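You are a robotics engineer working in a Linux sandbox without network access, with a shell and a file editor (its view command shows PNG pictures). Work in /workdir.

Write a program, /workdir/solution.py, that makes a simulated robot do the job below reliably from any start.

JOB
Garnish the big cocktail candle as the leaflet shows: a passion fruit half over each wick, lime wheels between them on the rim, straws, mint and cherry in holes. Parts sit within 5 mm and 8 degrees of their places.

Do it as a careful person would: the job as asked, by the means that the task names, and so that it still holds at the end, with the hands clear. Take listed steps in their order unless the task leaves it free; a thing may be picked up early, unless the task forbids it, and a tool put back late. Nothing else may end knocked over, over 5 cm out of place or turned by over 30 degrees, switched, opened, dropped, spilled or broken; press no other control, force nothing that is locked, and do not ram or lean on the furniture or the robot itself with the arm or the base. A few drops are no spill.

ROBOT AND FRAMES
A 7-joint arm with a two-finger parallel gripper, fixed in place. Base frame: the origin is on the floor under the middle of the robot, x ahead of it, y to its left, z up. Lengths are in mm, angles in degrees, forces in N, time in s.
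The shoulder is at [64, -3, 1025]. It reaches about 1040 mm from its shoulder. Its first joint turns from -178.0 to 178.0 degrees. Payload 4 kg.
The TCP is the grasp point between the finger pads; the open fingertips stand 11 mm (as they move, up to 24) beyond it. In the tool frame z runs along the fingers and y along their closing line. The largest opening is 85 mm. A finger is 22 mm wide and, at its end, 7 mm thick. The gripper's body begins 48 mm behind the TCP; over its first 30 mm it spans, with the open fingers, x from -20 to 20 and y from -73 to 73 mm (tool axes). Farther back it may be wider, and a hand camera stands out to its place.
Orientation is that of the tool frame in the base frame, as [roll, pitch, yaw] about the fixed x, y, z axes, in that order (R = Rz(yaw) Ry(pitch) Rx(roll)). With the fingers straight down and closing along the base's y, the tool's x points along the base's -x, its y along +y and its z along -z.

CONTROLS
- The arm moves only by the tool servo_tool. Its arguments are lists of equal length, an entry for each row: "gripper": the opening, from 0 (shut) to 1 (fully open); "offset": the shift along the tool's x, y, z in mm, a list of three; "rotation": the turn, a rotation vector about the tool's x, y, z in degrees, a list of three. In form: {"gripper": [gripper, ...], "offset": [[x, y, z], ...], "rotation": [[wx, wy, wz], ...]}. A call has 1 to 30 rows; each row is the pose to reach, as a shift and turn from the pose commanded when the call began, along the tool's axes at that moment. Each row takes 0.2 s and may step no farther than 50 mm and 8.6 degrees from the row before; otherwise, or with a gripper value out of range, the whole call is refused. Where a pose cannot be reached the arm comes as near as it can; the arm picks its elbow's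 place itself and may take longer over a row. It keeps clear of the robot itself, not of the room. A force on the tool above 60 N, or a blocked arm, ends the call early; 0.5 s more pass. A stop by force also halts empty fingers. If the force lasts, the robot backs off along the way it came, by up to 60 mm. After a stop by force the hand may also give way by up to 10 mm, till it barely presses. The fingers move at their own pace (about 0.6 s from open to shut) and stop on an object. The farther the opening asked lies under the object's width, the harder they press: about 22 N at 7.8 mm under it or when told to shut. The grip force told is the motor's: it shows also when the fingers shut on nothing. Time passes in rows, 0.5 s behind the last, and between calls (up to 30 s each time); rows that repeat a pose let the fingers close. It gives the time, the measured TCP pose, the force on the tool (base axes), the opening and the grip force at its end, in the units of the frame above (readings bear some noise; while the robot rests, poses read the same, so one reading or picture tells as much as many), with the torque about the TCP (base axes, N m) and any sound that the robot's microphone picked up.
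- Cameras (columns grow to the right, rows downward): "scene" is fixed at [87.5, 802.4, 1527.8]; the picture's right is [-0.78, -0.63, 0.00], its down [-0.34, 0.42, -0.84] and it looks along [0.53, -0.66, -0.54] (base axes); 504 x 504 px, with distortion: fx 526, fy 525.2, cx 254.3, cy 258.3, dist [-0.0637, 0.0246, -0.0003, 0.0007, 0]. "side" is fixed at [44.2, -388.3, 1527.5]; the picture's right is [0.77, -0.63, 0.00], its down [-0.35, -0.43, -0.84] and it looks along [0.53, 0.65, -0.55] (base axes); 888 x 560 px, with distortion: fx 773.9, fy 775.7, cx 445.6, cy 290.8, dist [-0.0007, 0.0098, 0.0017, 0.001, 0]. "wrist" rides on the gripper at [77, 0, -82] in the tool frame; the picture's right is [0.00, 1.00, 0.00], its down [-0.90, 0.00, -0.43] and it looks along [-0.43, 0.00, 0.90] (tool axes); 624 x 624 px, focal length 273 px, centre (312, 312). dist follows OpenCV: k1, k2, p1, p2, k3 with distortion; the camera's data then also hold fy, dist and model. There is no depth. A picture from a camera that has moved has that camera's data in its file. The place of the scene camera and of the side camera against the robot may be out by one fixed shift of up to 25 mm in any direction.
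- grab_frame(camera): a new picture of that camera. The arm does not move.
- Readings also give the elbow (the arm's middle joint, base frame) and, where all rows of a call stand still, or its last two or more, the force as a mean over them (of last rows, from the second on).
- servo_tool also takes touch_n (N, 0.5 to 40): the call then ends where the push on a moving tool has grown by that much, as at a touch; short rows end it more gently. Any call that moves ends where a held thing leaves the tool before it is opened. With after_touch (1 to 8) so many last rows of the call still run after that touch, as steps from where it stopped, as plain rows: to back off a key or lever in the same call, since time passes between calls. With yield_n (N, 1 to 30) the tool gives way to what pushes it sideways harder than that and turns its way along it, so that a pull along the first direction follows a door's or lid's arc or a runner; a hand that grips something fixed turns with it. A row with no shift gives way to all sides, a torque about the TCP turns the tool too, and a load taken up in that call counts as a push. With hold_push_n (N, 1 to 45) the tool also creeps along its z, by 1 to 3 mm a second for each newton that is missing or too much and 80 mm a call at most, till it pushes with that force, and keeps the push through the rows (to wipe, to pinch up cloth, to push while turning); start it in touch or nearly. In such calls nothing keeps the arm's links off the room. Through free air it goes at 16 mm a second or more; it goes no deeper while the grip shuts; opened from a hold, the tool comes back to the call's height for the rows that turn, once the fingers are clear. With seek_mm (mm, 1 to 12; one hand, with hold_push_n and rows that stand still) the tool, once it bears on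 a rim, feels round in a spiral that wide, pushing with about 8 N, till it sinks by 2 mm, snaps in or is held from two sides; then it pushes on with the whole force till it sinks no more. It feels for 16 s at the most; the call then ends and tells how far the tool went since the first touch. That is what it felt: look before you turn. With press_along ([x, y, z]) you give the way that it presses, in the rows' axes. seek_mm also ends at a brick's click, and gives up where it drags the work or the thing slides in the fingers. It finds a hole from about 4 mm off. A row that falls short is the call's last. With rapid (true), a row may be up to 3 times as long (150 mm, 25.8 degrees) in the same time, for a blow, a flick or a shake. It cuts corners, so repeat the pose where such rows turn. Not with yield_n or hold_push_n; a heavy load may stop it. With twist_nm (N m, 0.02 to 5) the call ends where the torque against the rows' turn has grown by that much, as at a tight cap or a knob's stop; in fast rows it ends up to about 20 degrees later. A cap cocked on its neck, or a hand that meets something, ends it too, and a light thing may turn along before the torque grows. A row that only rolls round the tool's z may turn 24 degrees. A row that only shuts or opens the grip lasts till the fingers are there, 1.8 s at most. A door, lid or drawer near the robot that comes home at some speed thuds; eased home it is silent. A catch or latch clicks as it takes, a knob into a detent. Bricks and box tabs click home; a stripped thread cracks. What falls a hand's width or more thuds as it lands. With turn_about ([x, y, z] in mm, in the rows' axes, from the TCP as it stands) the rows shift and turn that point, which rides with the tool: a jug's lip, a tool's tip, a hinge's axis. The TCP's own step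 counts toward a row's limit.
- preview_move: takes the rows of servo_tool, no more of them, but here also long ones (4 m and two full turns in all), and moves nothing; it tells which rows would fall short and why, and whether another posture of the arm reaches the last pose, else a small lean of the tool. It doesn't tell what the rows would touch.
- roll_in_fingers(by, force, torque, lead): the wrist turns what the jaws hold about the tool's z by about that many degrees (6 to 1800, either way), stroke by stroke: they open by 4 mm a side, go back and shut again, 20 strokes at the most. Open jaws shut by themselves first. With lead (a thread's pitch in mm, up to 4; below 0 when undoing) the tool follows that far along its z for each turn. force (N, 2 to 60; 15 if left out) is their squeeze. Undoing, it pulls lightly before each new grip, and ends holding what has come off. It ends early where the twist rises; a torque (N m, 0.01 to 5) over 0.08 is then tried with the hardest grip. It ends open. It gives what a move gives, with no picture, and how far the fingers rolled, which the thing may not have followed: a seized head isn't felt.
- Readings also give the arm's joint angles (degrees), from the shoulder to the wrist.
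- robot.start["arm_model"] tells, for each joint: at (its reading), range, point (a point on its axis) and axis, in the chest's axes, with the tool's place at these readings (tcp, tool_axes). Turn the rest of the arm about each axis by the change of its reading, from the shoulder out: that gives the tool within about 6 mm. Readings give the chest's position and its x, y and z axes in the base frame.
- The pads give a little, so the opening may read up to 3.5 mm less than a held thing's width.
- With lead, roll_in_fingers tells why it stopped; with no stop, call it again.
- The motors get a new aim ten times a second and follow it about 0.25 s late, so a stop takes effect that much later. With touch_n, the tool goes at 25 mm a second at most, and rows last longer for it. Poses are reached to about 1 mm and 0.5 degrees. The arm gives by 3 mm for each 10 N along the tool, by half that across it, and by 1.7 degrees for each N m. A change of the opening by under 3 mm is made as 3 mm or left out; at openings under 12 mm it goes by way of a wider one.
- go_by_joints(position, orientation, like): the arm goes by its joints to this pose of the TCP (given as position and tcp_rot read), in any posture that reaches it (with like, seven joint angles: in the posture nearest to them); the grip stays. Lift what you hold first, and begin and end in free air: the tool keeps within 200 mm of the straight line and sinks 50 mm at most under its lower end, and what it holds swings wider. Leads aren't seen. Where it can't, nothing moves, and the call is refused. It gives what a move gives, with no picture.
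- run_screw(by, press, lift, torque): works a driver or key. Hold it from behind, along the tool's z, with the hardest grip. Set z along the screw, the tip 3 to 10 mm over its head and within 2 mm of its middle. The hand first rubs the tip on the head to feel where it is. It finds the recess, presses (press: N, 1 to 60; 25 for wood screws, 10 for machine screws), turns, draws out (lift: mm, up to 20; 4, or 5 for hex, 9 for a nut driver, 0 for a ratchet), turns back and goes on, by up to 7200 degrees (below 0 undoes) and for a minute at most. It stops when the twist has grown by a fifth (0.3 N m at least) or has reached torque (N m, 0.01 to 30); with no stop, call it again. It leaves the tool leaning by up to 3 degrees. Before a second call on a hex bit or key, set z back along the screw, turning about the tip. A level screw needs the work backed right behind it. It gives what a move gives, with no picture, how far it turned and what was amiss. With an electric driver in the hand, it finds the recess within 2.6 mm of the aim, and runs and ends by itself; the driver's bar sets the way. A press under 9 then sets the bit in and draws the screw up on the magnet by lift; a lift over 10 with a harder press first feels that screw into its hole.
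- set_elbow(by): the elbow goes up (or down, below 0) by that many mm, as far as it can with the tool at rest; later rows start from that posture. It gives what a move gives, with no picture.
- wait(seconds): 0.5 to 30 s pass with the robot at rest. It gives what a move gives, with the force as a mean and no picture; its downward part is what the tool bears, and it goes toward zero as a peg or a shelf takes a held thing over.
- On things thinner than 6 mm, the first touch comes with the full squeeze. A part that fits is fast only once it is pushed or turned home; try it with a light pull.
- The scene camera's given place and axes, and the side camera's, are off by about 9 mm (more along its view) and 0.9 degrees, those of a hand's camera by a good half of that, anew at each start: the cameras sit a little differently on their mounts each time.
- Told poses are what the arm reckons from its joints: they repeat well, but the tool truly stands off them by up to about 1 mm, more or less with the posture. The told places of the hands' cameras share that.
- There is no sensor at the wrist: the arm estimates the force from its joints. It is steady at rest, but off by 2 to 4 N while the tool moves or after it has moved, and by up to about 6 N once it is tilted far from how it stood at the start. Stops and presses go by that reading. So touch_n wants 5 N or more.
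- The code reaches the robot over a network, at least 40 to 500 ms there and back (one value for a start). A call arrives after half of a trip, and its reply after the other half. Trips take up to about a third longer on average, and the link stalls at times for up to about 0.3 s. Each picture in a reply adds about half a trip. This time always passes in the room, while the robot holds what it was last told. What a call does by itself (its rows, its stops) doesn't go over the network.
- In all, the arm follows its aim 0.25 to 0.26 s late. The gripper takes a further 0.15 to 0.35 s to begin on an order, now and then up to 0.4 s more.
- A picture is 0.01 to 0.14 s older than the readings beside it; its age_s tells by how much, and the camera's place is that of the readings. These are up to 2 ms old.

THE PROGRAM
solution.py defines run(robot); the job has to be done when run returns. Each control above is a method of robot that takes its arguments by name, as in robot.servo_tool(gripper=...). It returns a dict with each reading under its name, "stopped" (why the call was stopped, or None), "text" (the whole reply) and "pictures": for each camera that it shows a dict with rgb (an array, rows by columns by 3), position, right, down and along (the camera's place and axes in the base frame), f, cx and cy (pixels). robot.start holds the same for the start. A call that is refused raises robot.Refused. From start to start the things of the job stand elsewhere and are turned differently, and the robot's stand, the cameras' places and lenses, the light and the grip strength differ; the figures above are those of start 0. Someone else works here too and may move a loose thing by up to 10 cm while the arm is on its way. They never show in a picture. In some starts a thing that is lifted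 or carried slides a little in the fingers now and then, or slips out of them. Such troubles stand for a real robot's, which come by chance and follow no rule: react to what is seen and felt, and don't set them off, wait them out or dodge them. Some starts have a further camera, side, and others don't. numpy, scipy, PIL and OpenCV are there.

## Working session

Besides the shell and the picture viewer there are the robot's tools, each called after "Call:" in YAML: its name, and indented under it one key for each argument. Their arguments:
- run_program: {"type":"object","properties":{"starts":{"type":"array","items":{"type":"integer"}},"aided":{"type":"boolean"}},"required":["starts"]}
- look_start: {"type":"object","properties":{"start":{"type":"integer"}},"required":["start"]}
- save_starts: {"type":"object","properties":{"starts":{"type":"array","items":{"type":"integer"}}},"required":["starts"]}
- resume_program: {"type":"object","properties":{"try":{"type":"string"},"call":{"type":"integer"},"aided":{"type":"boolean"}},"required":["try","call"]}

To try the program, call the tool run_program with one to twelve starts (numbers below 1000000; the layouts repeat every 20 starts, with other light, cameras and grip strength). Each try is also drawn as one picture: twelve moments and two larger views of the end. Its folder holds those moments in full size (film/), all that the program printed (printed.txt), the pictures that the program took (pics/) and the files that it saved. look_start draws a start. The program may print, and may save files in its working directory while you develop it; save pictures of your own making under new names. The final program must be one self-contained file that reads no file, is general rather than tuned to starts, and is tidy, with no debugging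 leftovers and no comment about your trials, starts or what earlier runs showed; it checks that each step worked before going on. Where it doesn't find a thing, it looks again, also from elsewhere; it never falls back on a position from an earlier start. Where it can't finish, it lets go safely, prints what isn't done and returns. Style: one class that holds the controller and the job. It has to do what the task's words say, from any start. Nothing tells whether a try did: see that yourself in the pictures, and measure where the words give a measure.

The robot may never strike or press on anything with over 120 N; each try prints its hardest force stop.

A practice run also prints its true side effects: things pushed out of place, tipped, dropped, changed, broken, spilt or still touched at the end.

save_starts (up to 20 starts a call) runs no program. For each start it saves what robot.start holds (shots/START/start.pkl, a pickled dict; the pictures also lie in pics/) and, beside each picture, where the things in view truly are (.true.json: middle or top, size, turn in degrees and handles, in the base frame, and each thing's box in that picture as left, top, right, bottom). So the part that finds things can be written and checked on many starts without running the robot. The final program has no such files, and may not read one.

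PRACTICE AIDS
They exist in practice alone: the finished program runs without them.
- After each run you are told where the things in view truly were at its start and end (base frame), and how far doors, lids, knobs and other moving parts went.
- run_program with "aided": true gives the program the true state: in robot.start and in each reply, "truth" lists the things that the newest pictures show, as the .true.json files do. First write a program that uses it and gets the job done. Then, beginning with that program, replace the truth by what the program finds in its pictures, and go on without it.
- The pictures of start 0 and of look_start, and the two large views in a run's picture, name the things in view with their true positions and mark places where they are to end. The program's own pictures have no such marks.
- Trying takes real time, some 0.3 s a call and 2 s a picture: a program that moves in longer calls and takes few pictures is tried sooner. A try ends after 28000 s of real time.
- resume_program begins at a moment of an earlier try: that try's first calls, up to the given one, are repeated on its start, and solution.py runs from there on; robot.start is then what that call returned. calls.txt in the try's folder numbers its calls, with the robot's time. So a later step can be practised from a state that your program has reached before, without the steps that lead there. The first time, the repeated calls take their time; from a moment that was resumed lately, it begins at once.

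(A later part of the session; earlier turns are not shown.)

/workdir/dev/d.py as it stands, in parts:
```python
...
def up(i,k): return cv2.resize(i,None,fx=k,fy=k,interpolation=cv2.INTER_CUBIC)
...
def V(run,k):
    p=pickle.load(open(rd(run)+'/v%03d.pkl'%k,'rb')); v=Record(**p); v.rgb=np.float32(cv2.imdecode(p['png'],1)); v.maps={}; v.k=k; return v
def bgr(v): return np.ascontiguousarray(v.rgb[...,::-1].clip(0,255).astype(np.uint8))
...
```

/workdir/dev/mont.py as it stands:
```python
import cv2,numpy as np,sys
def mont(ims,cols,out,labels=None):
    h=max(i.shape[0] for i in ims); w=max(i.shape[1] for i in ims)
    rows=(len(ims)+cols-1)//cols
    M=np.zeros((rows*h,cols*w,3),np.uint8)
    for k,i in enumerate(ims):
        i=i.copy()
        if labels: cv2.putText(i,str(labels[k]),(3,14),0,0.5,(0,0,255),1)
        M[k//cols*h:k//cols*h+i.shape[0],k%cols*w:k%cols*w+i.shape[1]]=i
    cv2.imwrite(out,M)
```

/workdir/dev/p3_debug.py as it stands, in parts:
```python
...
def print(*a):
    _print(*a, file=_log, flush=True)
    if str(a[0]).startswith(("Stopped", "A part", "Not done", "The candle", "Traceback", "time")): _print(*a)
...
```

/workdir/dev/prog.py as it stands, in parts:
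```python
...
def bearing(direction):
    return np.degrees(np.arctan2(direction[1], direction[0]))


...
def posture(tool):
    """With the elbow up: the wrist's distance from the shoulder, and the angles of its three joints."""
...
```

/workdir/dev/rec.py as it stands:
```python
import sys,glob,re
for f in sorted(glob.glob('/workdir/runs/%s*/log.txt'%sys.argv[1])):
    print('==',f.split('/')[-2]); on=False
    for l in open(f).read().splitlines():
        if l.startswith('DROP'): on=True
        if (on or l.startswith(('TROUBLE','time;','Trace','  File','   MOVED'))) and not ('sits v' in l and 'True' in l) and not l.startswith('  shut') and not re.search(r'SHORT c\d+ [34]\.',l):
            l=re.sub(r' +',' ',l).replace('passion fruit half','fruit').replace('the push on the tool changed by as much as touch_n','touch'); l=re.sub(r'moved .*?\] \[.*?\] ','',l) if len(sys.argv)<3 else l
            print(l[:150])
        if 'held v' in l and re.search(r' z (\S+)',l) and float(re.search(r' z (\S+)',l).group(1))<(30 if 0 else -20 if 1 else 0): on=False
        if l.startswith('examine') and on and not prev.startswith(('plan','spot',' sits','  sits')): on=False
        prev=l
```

```bash
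cd /workdir/dev; python rec.py 014_start40 | cut -c1-135 | head -120
```

```text
== 014_start40
 MOVED v3 big cocktail candle ([511.0, 178.0, 956.0], -96.0) [494.0, 105.0, 956.0] -96.0
TROUBLE 2 the arm was stopped on its way (stopped in row 4: the held thing left the tool; the commanded pose is now the measured one)
DROP c193 [ 532.9 238.6 1094.7]
spot v52 1s lime wheel ('0.58', 'err [1.4 1.5 1.6] tilt 86.4/90', array([505.4, 219.5, 904.6]))
plan 2s cost 14 ('rest', 48, 'yaw 235 lean 20', array([ 1.7, 19.1, 2.1]))
examine v57 c214 t=301 lime wheel 0.68 err [-0.5 -0.4 -0.9] tilt 89.0/90 yaw 233 tilt 0
 stop[225] t=320 stopped in row 12: the force on the tool changed by as much as was asked; the commanded pose now lies on the row's lin
 take True 0.92 48.0 [-5.9, 41.5, -57.5, 83.4, 35.0, 74.6, -0.8] 0 66 28
spot v62 1s lime wheel ('0.85', 'err [-0.4 -0.1 1.4] tilt 87.6/90', array([532.6, 432.9, 912.4]))
plan 2s cost 44 ('direct', 48, 'yaw 152 lean 60', array([ 0. , 15.8, 11.3]))
examine v64 c249 t=359 lime wheel 0.90 err [ 0.1 -0. 1.5] tilt 87.6/90 yaw 152 tilt 60
 take True 0.81 48.0 [61.3, 53.9, -13.8, 68.4, 70.3, 85.1, -125.3] -61 79 -122
 held v66 0.91 err [0.3 0. 1.4] tilt 1.8/3 z 113.1 yaw 24 lean 28 gap 48.0
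 held v67 0.85 err [-0.9 0.3 1.1] tilt 1.0/3 z 64.9 yaw 22 lean 30 gap 48.0
 held v68 0.82 err [-0.9 0.1 2. ] tilt 0.6/3 z 55.1 yaw 22 lean 31 gap 48.0
 held v69 0.71 err [-1.3 0.2 1.6] tilt 0.4/3 z 26.7 yaw 22 lean 31 gap 48.0
examine v72 c296 t=424 lime wheel 0.92 err [ 0.4 0.1 -0.3] tilt 0.3/0 yaw 95 tilt 8
 take True 0.98 6.7 [26.3, 31.3, -14.1, 75.2, 0.6, 70.0, -124.1] 7 71 -118
 held v74 0.98 err [ 0.4 -1.1 -0.8] tilt 0.2/1 z 83.2 yaw 54 lean 8 gap 6.7
 held v75 0.98 err [ 0.2 -0.4 1.4] tilt 0.3/1 z 64.0 yaw 54 lean 8 gap 6.7
 held v76 0.99 err [-0.5 -0.2 1.6] tilt 0.4/1 z 54.9 yaw 54 lean 8 gap 6.7
 held v77 1.00 err [-0.5 -0.8 1.3] tilt 0.4/1 z 26.2 yaw 54 lean 8 gap 6.7
examine v80 c338 t=480 mint sprig 0.90 err [ 0.6 2.7 -1.3] tilt 3.1/3 yaw 269 tilt 3
 take True 0.90 34.3 [-32.3, 24.1, -46.7, 86.9, 20.7, 75.4, 72.7] -3 72 89
 held v82 0.84 err [ 3.1 -0.4 -0.5] tilt 4.9/5 z 66.6 yaw 114 lean 0 gap 34.1
 track v82 True [-0.5 0.6]
 held v83 0.79 err [ 4. -0.2 -0.3] tilt 1.2/2 z 16.3 yaw 112 lean 4 gap 34.1
 held v84 0.76 err [ 4. -0.5 -1. ] tilt 0.5/1 z 15.9 yaw 112 lean 5 gap 34.1
 held v85 0.74 err [ 3.8 -0.7 -0.6] tilt 0.4/0 z 6.5 yaw 112 lean 5 gap 34.1
DROP c375 [ 498.8 95.8 1076.4]
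spot v89 4s mint sprig ('0.60', 'err [-1.1 -3.1 0.7] tilt 68.6/69', array([ 450.7, 151.5, 1006.4]))
spot v93 4s mint sprig ('0.62', 'err [-0.9 -3.2 0.7] tilt 69.2/69', array([ 450.8, 151.4, 1006.2]))
plan 6s cost 56 ('rest', 32, 'yaw 312 lean 1', array([-8.6, 14.8, 90.5]))
examine v98 c404 t=574 mint sprig 0.85 err [-1.2 -2.9 1.3] tilt 68.9/69 yaw 311 tilt 1
 stop[415] t=589 stopped in row 12: the force on the tool changed by as much as was asked; the commanded pose now lies on the row's lin
 take False 0.85 43.9 [-24.4, 36.2, -81.4, 84.9, 35.2, 88.9, 76.0] 1 79 110
spot v103 4s mint sprig ('0.61', 'err [-0.5 -2.5 1.6] tilt 69.1/69', array([ 451.3, 151.3, 1007.1]))
plan 6s cost 47 ('rest', 32, 'yaw 138 lean 1', array([-8.6, 14.8, 90.5]))
examine v105 c433 t=621 mint sprig 0.89 err [-0.4 -2.6 1.4] tilt 68.6/69 yaw 138 tilt 2
 take False 0.88 43.9 [-12.6, 25.1, -53.5, 82.7, 20.0, 84.9, -83.0] -1 82 -64
spot v110 4s mint sprig ('0.63', 'err [-0.9 -2.8 0.4] tilt 68.7/69', array([ 452.5, 150.5, 1007.1]))
plan 6s cost 41 ('rest', 32, 'yaw 135 lean 15', array([-8.7, 15.1, 93. ]))
examine v112 c462 t=666 mint sprig 0.86 err [-1.1 -2.6 0.4] tilt 68.5/69 yaw 135 tilt 15
 take True 0.87 24.0 [-21.0, 30.6, -56.8, 79.1, 10.5, 86.9, -78.3] 13 87 -56
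 stop[482] t=699 stopped in row 7: the force on the tool changed by as much as was asked; the commanded pose now lies on the row's line
spot v117 3s mint sprig ('0.63', 'err [ 0.8 -1.8 2.4] tilt 96.3/96', array([503.5, 436.3, 923.2]))
plan 1s cost 16 ('direct', 32, 'yaw 179 lean 45', array([-3.2, 12.1, 91.4]))
examine v119 c497 t=718 mint sprig 0.83 err [ 1.2 -1.8 2.9] tilt 96.2/96 yaw 180 tilt 45
 take True 0.84 31.9 [44.1, 39.7, -33.7, 89.8, 74.4, 66.4, -108.6] -57 51 -100
 held v121 0.75 err [ 3.7 1.6 -3.4] tilt 3.2/2 z 89.4 yaw 279 lean 51 gap 31.9
 held v122 0.75 err [ 4.5 2.1 -3.9] tilt 0.5/1 z 15.6 yaw 280 lean 54 gap 31.9
 held v123 0.74 err [ 4.1 2.4 -4.2] tilt 0.4/2 z 6.0 yaw 281 lean 54 gap 31.9
 stop[532] t=769 stopped in row 9: the force on the tool changed by as much as was asked; the commanded pose now lies on the row's line
 held v124 0.76 err [ 3.9 2.4 -4.2] tilt 0.2/2 z -0.6 yaw 281 lean 54 gap 31.9
 held v125 0.74 err [ 4.2 1.7 -4.1] tilt 0.2/2 z 90.0 yaw 281 lean 54 gap 31.9
 held v126 0.74 err [ 5.2 2.1 -4.4] tilt 0.2/2 z 16.4 yaw 281 lean 54 gap 31.9
 held v127 0.73 err [ 4.7 2.1 -4. ] tilt 0.2/2 z 5.6 yaw 281 lean 54 gap 31.9
 stop[552] t=793 stopped in row 10: the force on the tool changed by as much as was asked; the commanded pose now lies on the row's lin
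 held v128 0.75 err [ 4.2 2.2 -4.7] tilt 0.2/2 z -0.6 yaw 281 lean 54 gap 31.9
 held v129 0.74 err [ 4.5 2.2 -4.5] tilt 0.5/2 z 90.0 yaw 281 lean 54 gap 31.9
 held v130 0.73 err [ 5. 2.2 -4.6] tilt 0.1/2 z 15.6 yaw 281 lean 54 gap 31.9
 held v131 0.73 err [ 5. 2. -4.] tilt 0.4/2 z 6.2 yaw 281 lean 54 gap 31.9
 stop[572] t=817 stopped in row 9: the force on the tool changed by as much as was asked; the commanded pose now lies on the row's line
 held v132 0.76 err [ 3.8 2.1 -4. ] tilt 0.2/2 z -0.7 yaw 281 lean 54 gap 31.9
 held v133 0.67 err [ 4.5 2.4 -4.8] tilt 2.8/5 z 89.3 yaw 281 lean 54 gap 31.9
 held v134 0.70 err [ 2.6 2. -1.8] tilt 4.6/3 z 15.2 yaw 278 lean 53 gap 31.9
 held v135 0.68 err [ 2.1 2.2 -0.8] tilt 0.3/2 z 16.1 yaw 276 lean 48 gap 31.9
 held v136 0.65 err [ 3.7 2.2 -2.1] tilt 2.8/3 z 5.9 yaw 275 lean 47 gap 31.9
 stop[598] t=846 stopped in row 10: the force on the tool changed by as much as was asked; the commanded pose now lies on the row's lin
 held v137 0.69 err [ 3.2 1.6 -2.9] tilt 0.6/0 z -0.5 yaw 276 lean 50 gap 31.9
 held v138 0.68 err [ 1.6 1.6 -1. ] tilt 2.8/0 z 90.5 yaw 276 lean 50 gap 31.9
 held v139 0.66 err [ 1.9 2.2 -0.5] tilt 0.1/3 z 16.0 yaw 275 lean 47 gap 31.9
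 held v140 0.63 err [ 3.7 2. -3.3] tilt 2.9/3 z 5.6 yaw 275 lean 47 gap 31.9
 held v141 0.63 err [ 3.5 2.3 -3.2] tilt 0.4/0 z -28.5 yaw 276 lean 50 gap 31.9
DROP c643 [ 454.5 110.2 1143.4]
spot v149 2s cherry pick ('0.44', 'err [-2.1 -1.9 4.8] tilt 74.3/62', array([404.3, 219.3, 908.8]))
spot v153 2s cherry pick ('0.25', 'err [ 0. 0.3 -0.4] tilt 62.9/62', array([404.3, 219.3, 909. ]))
plan 7s cost 4 ('rest', 20.4, 'yaw 178 lean 15', array([-12.8, 0. , 72.2]))
examine v158 c672 t=951 cherry pick 0.91 err [ 0.5 0.5 -1.8] tilt 62.1/62 yaw 178 tilt 16
 stop[683] t=969 stopped in row 5: the force on the tool changed by as much as was asked; the commanded pose now lies on the row's line
 take True 0.94 20.4 [13.2, 13.8, -32.3, 113.5, 25.5, 45.9, -62.5] -15 43 -52
spot v163 2s cherry pick ('0.58', 'err [ 0.5 0.5 -3.7] tilt 78.1/83', array([517.5, 453.1, 917.4]))
plan 4s cost 17 ('rest', 20.4, 'yaw 122 lean 0', array([-18.6, -0. , 73.4]))
examine v165 c707 t=1017 cherry pick 0.74 err [-0. 0.3 -2.7] tilt 78.9/83 yaw 121 tilt 1
 take True 0.72 20.4 [39.0, 53.7, -20.0, 38.2, 16.4, 90.4, -110.5] -0 90 -104
spot v170 2s cherry pick ('0.45', 'err [ 1.1 -1.7 -5.1] tilt 76.3/83', array([517.5, 412.3, 916.8]))
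plan 3s cost 51 ('direct', 20.4, 'yaw 57 lean 30', array([-18.6, -0. , 77.6]))
examine v172 c742 t=1081 cherry pick 0.79 err [ 0.4 -0.4 -6. ] tilt 74.9/83 yaw 60 tilt 29
 take True 0.92 19.9 [27.1, 29.6, -14.4, 90.7, -5.3, 33.8, -155.0] 19 35 -145
 held v174 0.91 err [2.4 0.2 4.1] tilt 1.3/8 z 108.3 yaw 173 lean 46 gap 19.9
 held v175 0.89 err [0. 0.5 1.8] tilt 5.9/6 z 16.5 yaw 173 lean 48 gap 19.9
 held v176 0.97 err [0.1 0.3 0.7] tilt 0.6/0 z 16.1 yaw 173 lean 54 gap 19.9
 held v177 0.96 err [ 0. -0. 0.7] tilt 0.1/0 z 6.1 yaw 173 lean 54 gap 19.9
 held v178 0.94 err [-0.2 0.2 1.7] tilt 0.2/0 z -28.7 yaw 173 lean 54 gap 19.9
DROP c808 [ 580. -113.8 1137.9]
spot v186 1s straw ('0.62', 'err [ 1.3 -3.9 -1.2] tilt 89.5/90', array([569.3, -64.9, 932.8]))
spot v190 1s straw ('0.63', 'err [ 0.8 -2.5 -1.1] tilt 89.6/90', array([568.8, -63.5, 932.9]))
plan 1s cost 25 ('direct', 8, 'yaw 288 lean 30', array([-11.9, -20.6, 103.3]))
examine v195 c838 t=1214 straw 0.79 err [ 0. -0.2 -0.4] tilt 90.3/90 yaw 287 tilt 30
 take True 0.86 7.7 [-40.9, 65.3, -73.9, 43.6, 33.1, 108.5, 98.7] 20 106 127
 held v197 0.87 err [ 1.3 -0.6 0.8] tilt 0.2/179 z 107.9 yaw 43 lean 61 gap 7.7
 held v198 0.88 err [ 1. -0.5 0.9] tilt 0.6/179 z 16.1 yaw 43 lean 61 gap 7.7
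 track v198 True [0.7 0.7]
 held v199 0.88 err [ 1.4 -0.3 0.2] tilt 0.3/180 z 5.2 yaw 43 lean 60 gap 7.7
 held v200 0.88 err [ 1.8 0.1 -0.1] tilt 1.8/179 z -29.1 yaw 43 lean 60 gap 7.7
time; dropped [2, 4, 6, 7, 8] skipped [2] tries [1, 1, 1, 1, 3, 1, 5, 4, 2, 1]
```

```bash
cd /workdir/dev; grep -B7 -A3 "^TROUBLE 2" ../runs/014_start40/log.txt | cut -c1-220; sed -i "s/.replace('the push on the tool changed by as much as touch_n','touch')/; l=re.sub(r'stopped in row (\\\\d+): the force on the tool changed by as much.*?(\\\\[.*)',r'touch \\\\2',l).replace('array','').replace(\"'\",'')/" rec.py; python rec.py 014_start43 | cut -c1-125 | awk '!(/held v/ && c++%2)' | head -75
```

```text
  held v32 0.88 err [ 0.   0.1 -0.2] tilt 0.5/1 moved [-0.  0.  0.] [-0.1  0.1  1. ] z 40.2 yaw 178 lean 1 gap 42.5
  held v33 0.90 err [ 1.1  0.1 -0.3] tilt 0.8/0 moved [ 0.7 -0.  -0.8] [-0.4  1.  -1.4] z 1.2 yaw 178 lean 1 gap 42.0
  sits v34 True pa 0.78 0.2 1.0 err [ 0.7 -0.2 -0.9] tilt 0.0/0
examine v36 c118 t=168 passion fruit half 0.84 err [ 0.   0.3 -0.2] tilt 0.9/0 yaw 211 tilt 8
  shut 41.5 42.0 [-1.3 -0.3  0.6]
  take True 0.83 41.5 [29.3, 58.8, -45.4, 34.9, 41.6, 88.3, -23.0] -2 83 -10
   stop[131] t=189 stopped in row 4: the held thing left the tool; the commanded pose is now the measured one [ 592.1  435.1 1064. ] [-0.6 -0.4  0. ] 11.3
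TROUBLE 2 the arm was stopped on its way (stopped in row 4: the held thing left the tool; the commanded pose is now the measured one)
A part could not be put back: .
examine v39 c137 t=196 lime wheel 0.93 err [ 0.6 -0.5 -0.5] tilt 0.3/0 yaw 275 tilt 8
  shut 6.7 41.2 [-0.2  0.4 -0.3]
== 014_start43
DROP c81 [ 495.8 131.6 1063.1]
spot v26 3s fruit (0.84, err [ 0.6 0.6 -1.2] tilt 178.9/180, ([505.6, 158.6, 910.3]))
plan 27s cost 9 (rest, 40.5, yaw 285 lean 15, ([ 0.5, 1.8, -4.1]))
examine v31 c102 t=180 fruit 0.98 err [ 0.2 0.3 -0.9] tilt 178.9/180 yaw 285 tilt 15
 stop[113] t=199 touch [506.4 156.5 922.3] [-1.5 -0.6 0.3] 54.5
 take True 0.89 40.9 [3.2, 35.6, -42.5, 86.2, 37.6, 77.2, 51.7] -16 69 70
spot v36 1s fruit (0.97, err [ 0. -0.1 -1.1] tilt 179.0/180, ([479. , 324.9, 918.4]))
plan 16s cost 27 (rest, 40.5, yaw 301 lean 45, ([-3.9, -6.7, -3.4]))
 SHORT c134 88.2 [ 535.2 367.5 1049.2] strain -4 twist 73 [57.0, 51.2, 22.2, 21.7, 0.4, 117.6, 7.2]
 SHORT c135 82.8 [ 535.2 367.5 1049.2] strain -4 twist 73 [57.1, 51.7, 22.1, 21.8, 1.7, 117.7, 11.1]
examine v38 c138 t=259 fruit 0.91 err [ 0.2 -0.6 -0.4] tilt 177.6/180 yaw 301 tilt 47
DROP c343 [ 538.2 233.5 1094.6]
spot v80 1s lime wheel (0.53, err [ 0.1 0.3 -0.7] tilt 4.0/0, ([541.1, 234.3, 936.3]))
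examine v85 c364 t=590 lime wheel 0.94 err [ 0.2 -0.3 -2.6] tilt 4.0/0 yaw 270 tilt 12
 take True 0.97 7.3 [40.4, 32.6, 37.4, 78.6, -32.2, 75.5, 90.5] 12 70 75
 held v87 0.88 err [-1. 0.2 1.9] tilt 0.4/4 z 89.6 yaw 51 lean 8 gap 7.3
 held v89 0.86 err [-0.5 0.6 2.1] tilt 0.6/3 z 54.4 yaw 49 lean 9 gap 7.3
examine v93 c406 t=650 mint sprig 0.90 err [ 0.3 3.1 -2.2] tilt 3.1/3 yaw 27 tilt 3
 take True 0.90 34.3 [37.6, 33.3, 92.2, 97.8, -34.3, 81.4, -94.4] -1 69 -134
DROP c421 [ 459.1 -31.9 1139.6]
spot v98 4s mint sprig (0.70, err [0.6 2. 1.6] tilt 136.4/136, ([468.9, -22.7, 996.2]))
plan 11s cost 16 (rest, 3.2, yaw 272 lean 30, ([-12.5, 0. , 6.3]))
examine v103 c442 t=716 mint sprig 0.81 err [0.5 1.6 2.2] tilt 136.1/136 yaw 272 tilt 30
 take True 0.79 3.6 [36.6, 16.3, 32.7, 89.2, 21.3, 79.7, 82.8] -29 84 74
 stop[462] t=754 touch [521.6 300.9 934.1] [-0.9 -0.7 -0.3] 3.6
spot v108 2s mint sprig (0.68, err [ 0.3 -2.4 -0.6] tilt 82.5/83, ([452.4, 319.3, 918.2]))
plan 1s cost 25 (direct, 32, yaw 163 lean 60, ([ -6.7, 6.7, 101.3]))
examine v110 c478 t=778 mint sprig 0.85 err [ 0.2 -2.6 2. ] tilt 82.8/83 yaw 164 tilt 61
 take False 0.76 43.9 [96.0, 38.6, 32.7, 107.1, 53.9, 54.1, -120.1] -67 70 -130
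spot v115 2s mint sprig (0.62, err [-0.5 -2.3 -0.6] tilt 82.3/83, ([457.7, 309.3, 918.3]))
plan 1s cost 24 (direct, 32, yaw 139 lean 60, ([ -6.4, 6.4, 101.2]))
examine v117 c508 t=821 mint sprig 0.85 err [ 0.1 -3.4 -0.6] tilt 82.8/83 yaw 139 tilt 61
 stop[519] t=840 touch [443.3 324.4 931.7] [-1.5 -1.8 0.3] 43.9
 take False 0.85 43.6 [96.2, 55.6, 51.6, 83.3, 20.2, 70.7, -100.7] -52 89 -126
spot v122 2s mint sprig (0.62, err [-0.9 -1.6 -1.3] tilt 81.7/83, ([459.6, 303. , 917.9]))
plan 1s cost 23 (direct, 32, yaw 130 lean 60, ([-6.1, 6.1, 96. ]))
examine v124 c538 t=865 mint sprig 0.85 err [-0.7 -2.3 0.8] tilt 82.8/83 yaw 130 tilt 61
 SHORT c554 5.4 [450.4 315.3 961.1] strain -46 twist -127 [93.7, 62.2, 58.5, 76.1, 10.1, 77.5, -97.0]
 take True 0.84 32.7 [93.7, 62.2, 58.5, 76.1, 10.1, 77.5, -97.0] -49 95 -127
 MOVED v126 fruit board ([480.0, 279.0, 917.0], -90.0) [478.0, 274.0, 917.0] -90.0
 held v126 0.82 err [ 2.8 2.3 -0.5] tilt 3.3/3 z 88.6 yaw 66 lean 22 gap 32.7
 track v126 True [ 0.5 -0.7]
 held v128 0.72 err [ 2.2 3.1 -0.2] tilt 0.1/1 z 5.3 yaw 63 lean 22 gap 32.7
DROP c598 [ 440.4 -185.9 1142.5]
spot v137 2s cherry pick (0.31, err [ 1.1 -0.1 -0.3] tilt 78.1/78, ([ 369.5, -264.9, 909.8]))
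spot v141 2s cherry pick (0.28, err [ 0.3 -0.3 0.6] tilt 79.8/78, ([ 368.9, -265.1, 909.8]))
plan 7s cost 2 (rest, 20.4, yaw 219 lean 0, ([-12.8, 0. , 71.8]))
examine v146 c628 t=1004 cherry pick 0.86 err [ 0.1 -0.2 -0.7] tilt 79.0/78 yaw 218 tilt 1
 stop[639] t=1023 touch [ 369.1 -265.6 923.2] [-0.7 -2.4 -1.1] 32.3
 take True 0.86 20.5 [-32.1, 18.7, 12.4, 101.9, -5.4, 60.0, 85.0] 1 60 80
spot v151 2s cherry pick (0.42, err [ 0.7 0.4 -3.7] tilt 81.1/83, ([467. , 345.8, 915.9]))
plan 5s cost 32 (direct, 20.4, yaw 310 lean 45, ([-11.6, 0. , 80.7]))
 SHORT c660 78.8 [ 514.8 398. 1077.1] strain -8 twist 78 [61.9, 51.2, 34.3, 19.9, -9.0, 118.1, 6.5]
 SHORT c661 75.3 [ 514.8 398. 1077.1] strain -8 twist 78 [60.7, 50.5, 23.8, 21.2, 0.6, 116.9, 8.4]
examine v153 c664 t=1077 cherry pick 0.87 err [ 0.3 -1.3 -3.9] tilt 80.7/83 yaw 309 tilt 45
DROP c724 [ 523.6 -224.8 1169.8]
spot v166 1s straw (0.45, err [ 0.4 0. -1.7] tilt 5.0/5, ([ 521.4, -226. , 959.3]))
examine v171 c745 t=1198 straw 0.84 err [ 0.1 -0.3 -2.5] tilt 4.8/5 yaw 228 tilt 5
 take True 0.81 7.9 [111.1, -52.9, 85.1, 77.6, 55.3, 96.3, 33.5] 3 75 76
 held v173 0.77 err [-0.3 0.3 1.4] tilt 0.3/0 z 84.2 yaw 251 lean 0 gap 7.9
 track v173 True [-0.8 0. ]
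 held v175 0.80 err [ 0.3 -0.2 1.9] tilt 0.4/0 z 5.7 yaw 251 lean 1 gap 7.9
time; dropped [1, 5, 6, 7, 8] skipped [] tries [1, 4, 1, 1, 1, 2, 5, 3, 2, 1]
```

```bash
cd /workdir/dev; grep -A14 "^examine v38" ../runs/014_start43/log.txt | cut -c1-200 | sed 's/stopped in row.*\] \[\(.*\)\] /touch /' | tr -s ' '; grep -A4 "^examine v153" ../runs/014_start43/log.txt | cut -c1-200| tr -s ' '; sed -n '130,137p;478,490p' ../runs/014_start43/calls.txt | cut -c1-200
```

```text
examine v38 c138 t=259 passion fruit half 0.91 err [ 0.2 -0.6 -0.4] tilt 177.6/180 yaw 301 tilt 47
 shut 41.9 24.0 [-1.7 -1. -1.6]
 take True 0.72 41.9 [70.2, 49.6, 21.7, 65.5, 25.7, 87.3, 62.1] -39 93 53
 stop[159] t=304 stopped in row 19: the force on the tool changed by as much as was asked; the commanded pose now lies on the row's line, as far along as the tool got [483.3 322.9 933.2] [-1.5 -2.2 
spot v43 1s passion fruit half ('0.87', 'err [-0.5 0.2 -0.7] tilt 1.4/0', array([480.6, 324.4, 926.8]))
examine v45 c174 t=321 passion fruit half 0.80 err [-0.1 0.2 -0.4] tilt 0.5/0 yaw 180 tilt 0
 shut 41.9 23.8 [-1.2 0.5 -1.1]
 take True 0.82 41.9 [55.8, 35.4, 31.7, 75.9, -17.7, 73.5, -23.4] -1 72 -38
 held v47 0.84 err [0.1 0.7 0.6] tilt 1.6/1 moved [0.2 1.1 0.8] [ 1.3 -0.9 0.8] z 54.5 yaw 171 lean 0 gap 41.9
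 track v47 True [-0.7 -0.7]
 held v48 0.85 err [ 0.1 -0.1 0.7] tilt 0.6/1 moved [-0. 0. 0.] [ 0.2 -0.1 0.4] z 40.4 yaw 171 lean 2 gap 41.9
 held v49 0.83 err [ 1.3 0.5 -0.2] tilt 1.6/1 moved [ 1. -0.1 -1.1] [-0.9 1.2 0.4] z 1.3 yaw 171 lean 2 gap 41.9
 sits v50 True pa 0.75 0.5 0.4 err [ 0.2 -0.1 -1.1] tilt 0.0/0
examine v52 c210 t=373 passion fruit half 0.79 err [-0.8 -0.2 -2.3] tilt 0.3/0 yaw 210 tilt 0
 shut 41.9 23.5 [-1.1 -1.1 0.5]
examine v153 c664 t=1077 cherry pick 0.87 err [ 0.3 -1.3 -3.9] tilt 80.7/83 yaw 309 tilt 45
 stop[675] t=1096 stopped in row 8: the force on the tool changed by as much as was asked; the commanded pose now lies on the row's line, as far along as the tool got [461.7 352.1 932.3] [-3.4 -0.4 
 shut 20.5 23.9 [-1.9 -1.4 -1.6]
 take True 0.89 20.5 [75.4, 47.2, 25.0, 70.1, 24.7, 81.3, 66.9] -40 88 57
 held v155 0.74 err [0.3 0.2 1.4] tilt 0.1/2 moved [-1.6 0.5 -1.6] [ 0.2 -0. -0.2] z 108.6 yaw 171 lean 36 gap 20.5
130 233.5 s servo_tool
131 233.7 s grab_frame
132 235.4 s servo_tool
133 235.5 s grab_frame
134 255.7 s servo_tool
135 256.5 s servo_tool
136 256.7 s grab_frame
137 259.4 s servo_tool
478 777.9 s grab_frame
479 780.0 s servo_tool
480 784.9 s servo_tool
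481 785.9 s servo_tool
482 787.0 s servo_tool
483 788.0 s servo_tool
484 788.2 s grab_frame
485 790.5 s servo_tool
486 791.6 s servo_tool
487 792.7 s servo_tool
488 793.7 s servo_tool
489 796.4 s servo_tool
490 797.5 s servo_tool
```

```bash
cd /workdir/dev; cat > t20.py <<'E'
from d import *
from scipy.spatial.transform import Slerp
for a,b in ((36,37),(37,38),(151,152)):
    A,B=V('014_start43',a).tool,V('014_start43',b).tool
    for T in (A,B): p=posture(T); print(a,T[:3,3],T[:3,2],'yaw %.0f len %.0f sw %.0f bend %.0f tw %.0f'%((bearing(T[:3,1])-90)%360,p.length,p.swivel,p.bend,p.twist))
E
python t20.py; python - <<'E'
import pickle
st=pickle.load(open('/workdir/shots/0/start.pkl','rb')); print(st['arm_model'])
E
grep -n "left the tool" ../runs/0*/log.txt | cut -c1-200
```

```text
36 [ 418.   431.  1123.8] [ 0.21 -0.   -0.98] yaw 180 len 658 sw -10 bend 90 tw -55
36 [ 469.8  400.  1088.2] [ 0.1  -0.34 -0.94] yaw 234 len 723 sw -19 bend 119 tw 6
37 [ 469.8  400.  1088.2] [ 0.1  -0.34 -0.94] yaw 234 len 723 sw -19 bend 119 tw 6
37 [ 474.8  332.1 1049.3] [ 0.36 -0.61 -0.71] yaw 301 len 650 sw -39 bend 102 tw 62
151 [ 406.2  451.3 1123.5] [ 0.21 -0.   -0.98] yaw 180 len 667 sw -10 bend 92 tw -57
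151 [ 449.9  426.2 1103. ] [ 0.15 -0.3  -0.94] yaw 234 len 724 sw -19 bend 118 tw 4
{'at': [50.07, 3.14, -0.29, 81.28, -0.02, 95.59, 129.52], 'range': [[-175.0, 175.0], [-126.0, 126.0], [-175.0, 175.0], [2.0, 145.0], [-175.0, 175.0], [-117.0, 117.0], [-175.0, 175.0]], 'point': [[60.0, 0.0, -128.4], [64.1, -3.5, 0.0], [76.4, 1.3, 210.1], [78.9, 14.2, 420.1], [206.3, 178.0, 440.4], [273.4, 259.3, 450.7], [273.2, 259.5, 283.3]], 'axis': [[0.0, 0.0, 1.0], [-0.7669, 0.6418, 0.0], [-0.0351, -0.042, -0.9985], [-0.7702, 0.6379, 0.0003], [-0.6349, -0.7665, -0.0973], [-0.7702, 0.6378, 0.0006], [0.0005, -0.0003, 1.0]], 'slides': [False, False, False, False, False, False, False], 'tcp': [273.1, 259.5, 141.2], 'tool_axes': [[-1.0, 0.002, 0.0005], [0.002, 1.0, 0.0003], [-0.0005, 0.0003, -1.0]]}
../runs/009_start5/log.txt:16:   stop[102] t=207 stopped in row 1: the held thing left the tool; the commanded pose is now the measured one [686.2 325.6 951.4] [-1.6 -2.4  2.8] 0.0
../runs/011_start20/log.txt:59:   stop[285] t=402 stopped in row 9: the held thing left the tool; the commanded pose is now the measured one [ 508.5  -33.5 1030.5] [ 1.6  0.6 -2.2] 0.0
../runs/011_start26/log.txt:81:   stop[390] t=507 stopped in row 9: the held thing left the tool; the commanded pose is now the measured one [ 476.4 -144.4 1182. ] [ 0.6 -3.5 -0.7] 0.0
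../runs/014_start40/log.txt:22:   stop[131] t=189 stopped in row 4: the held thing left the tool; the commanded pose is now the measured one [ 592.1  435.1 1064. ] [-0.6 -0.4  0. ] 11.3
../runs/014_start40/log.txt:23:TROUBLE 2 the arm was stopped on its way (stopped in row 4: the held thing left the tool; the commanded pose is now the measured one)
```

```bash
cd /workdir/dev; grep -B3 "take False" ../runs/014_*/log.txt | grep shut; python - <<'E'
from d import *
ims=[]
for r,k in (('014_start43',111),('014_start43',125),('014_start43',126),('014_start40',99),('014_start40',121),('014_start40',124)):
    v=V(r,k); ims.append(up(bgr(v)[190:520,147:477],1.5))
mont(ims,3,'b.png')
E
```

```text
../runs/014_start40/log.txt-  shut 24.0 41.8 [-1.8 -0.2  6.4]
../runs/014_start40/log.txt-  shut 24.5 41.8 [-0.4  1.2  6.6]
../runs/014_start43/log.txt-  shut 21.4 24.1 [-2.2 -2.  -0.7]
../runs/014_start43/log.txt-  shut 23.8 23.7 [-2.5 -2.6  0. ]
```

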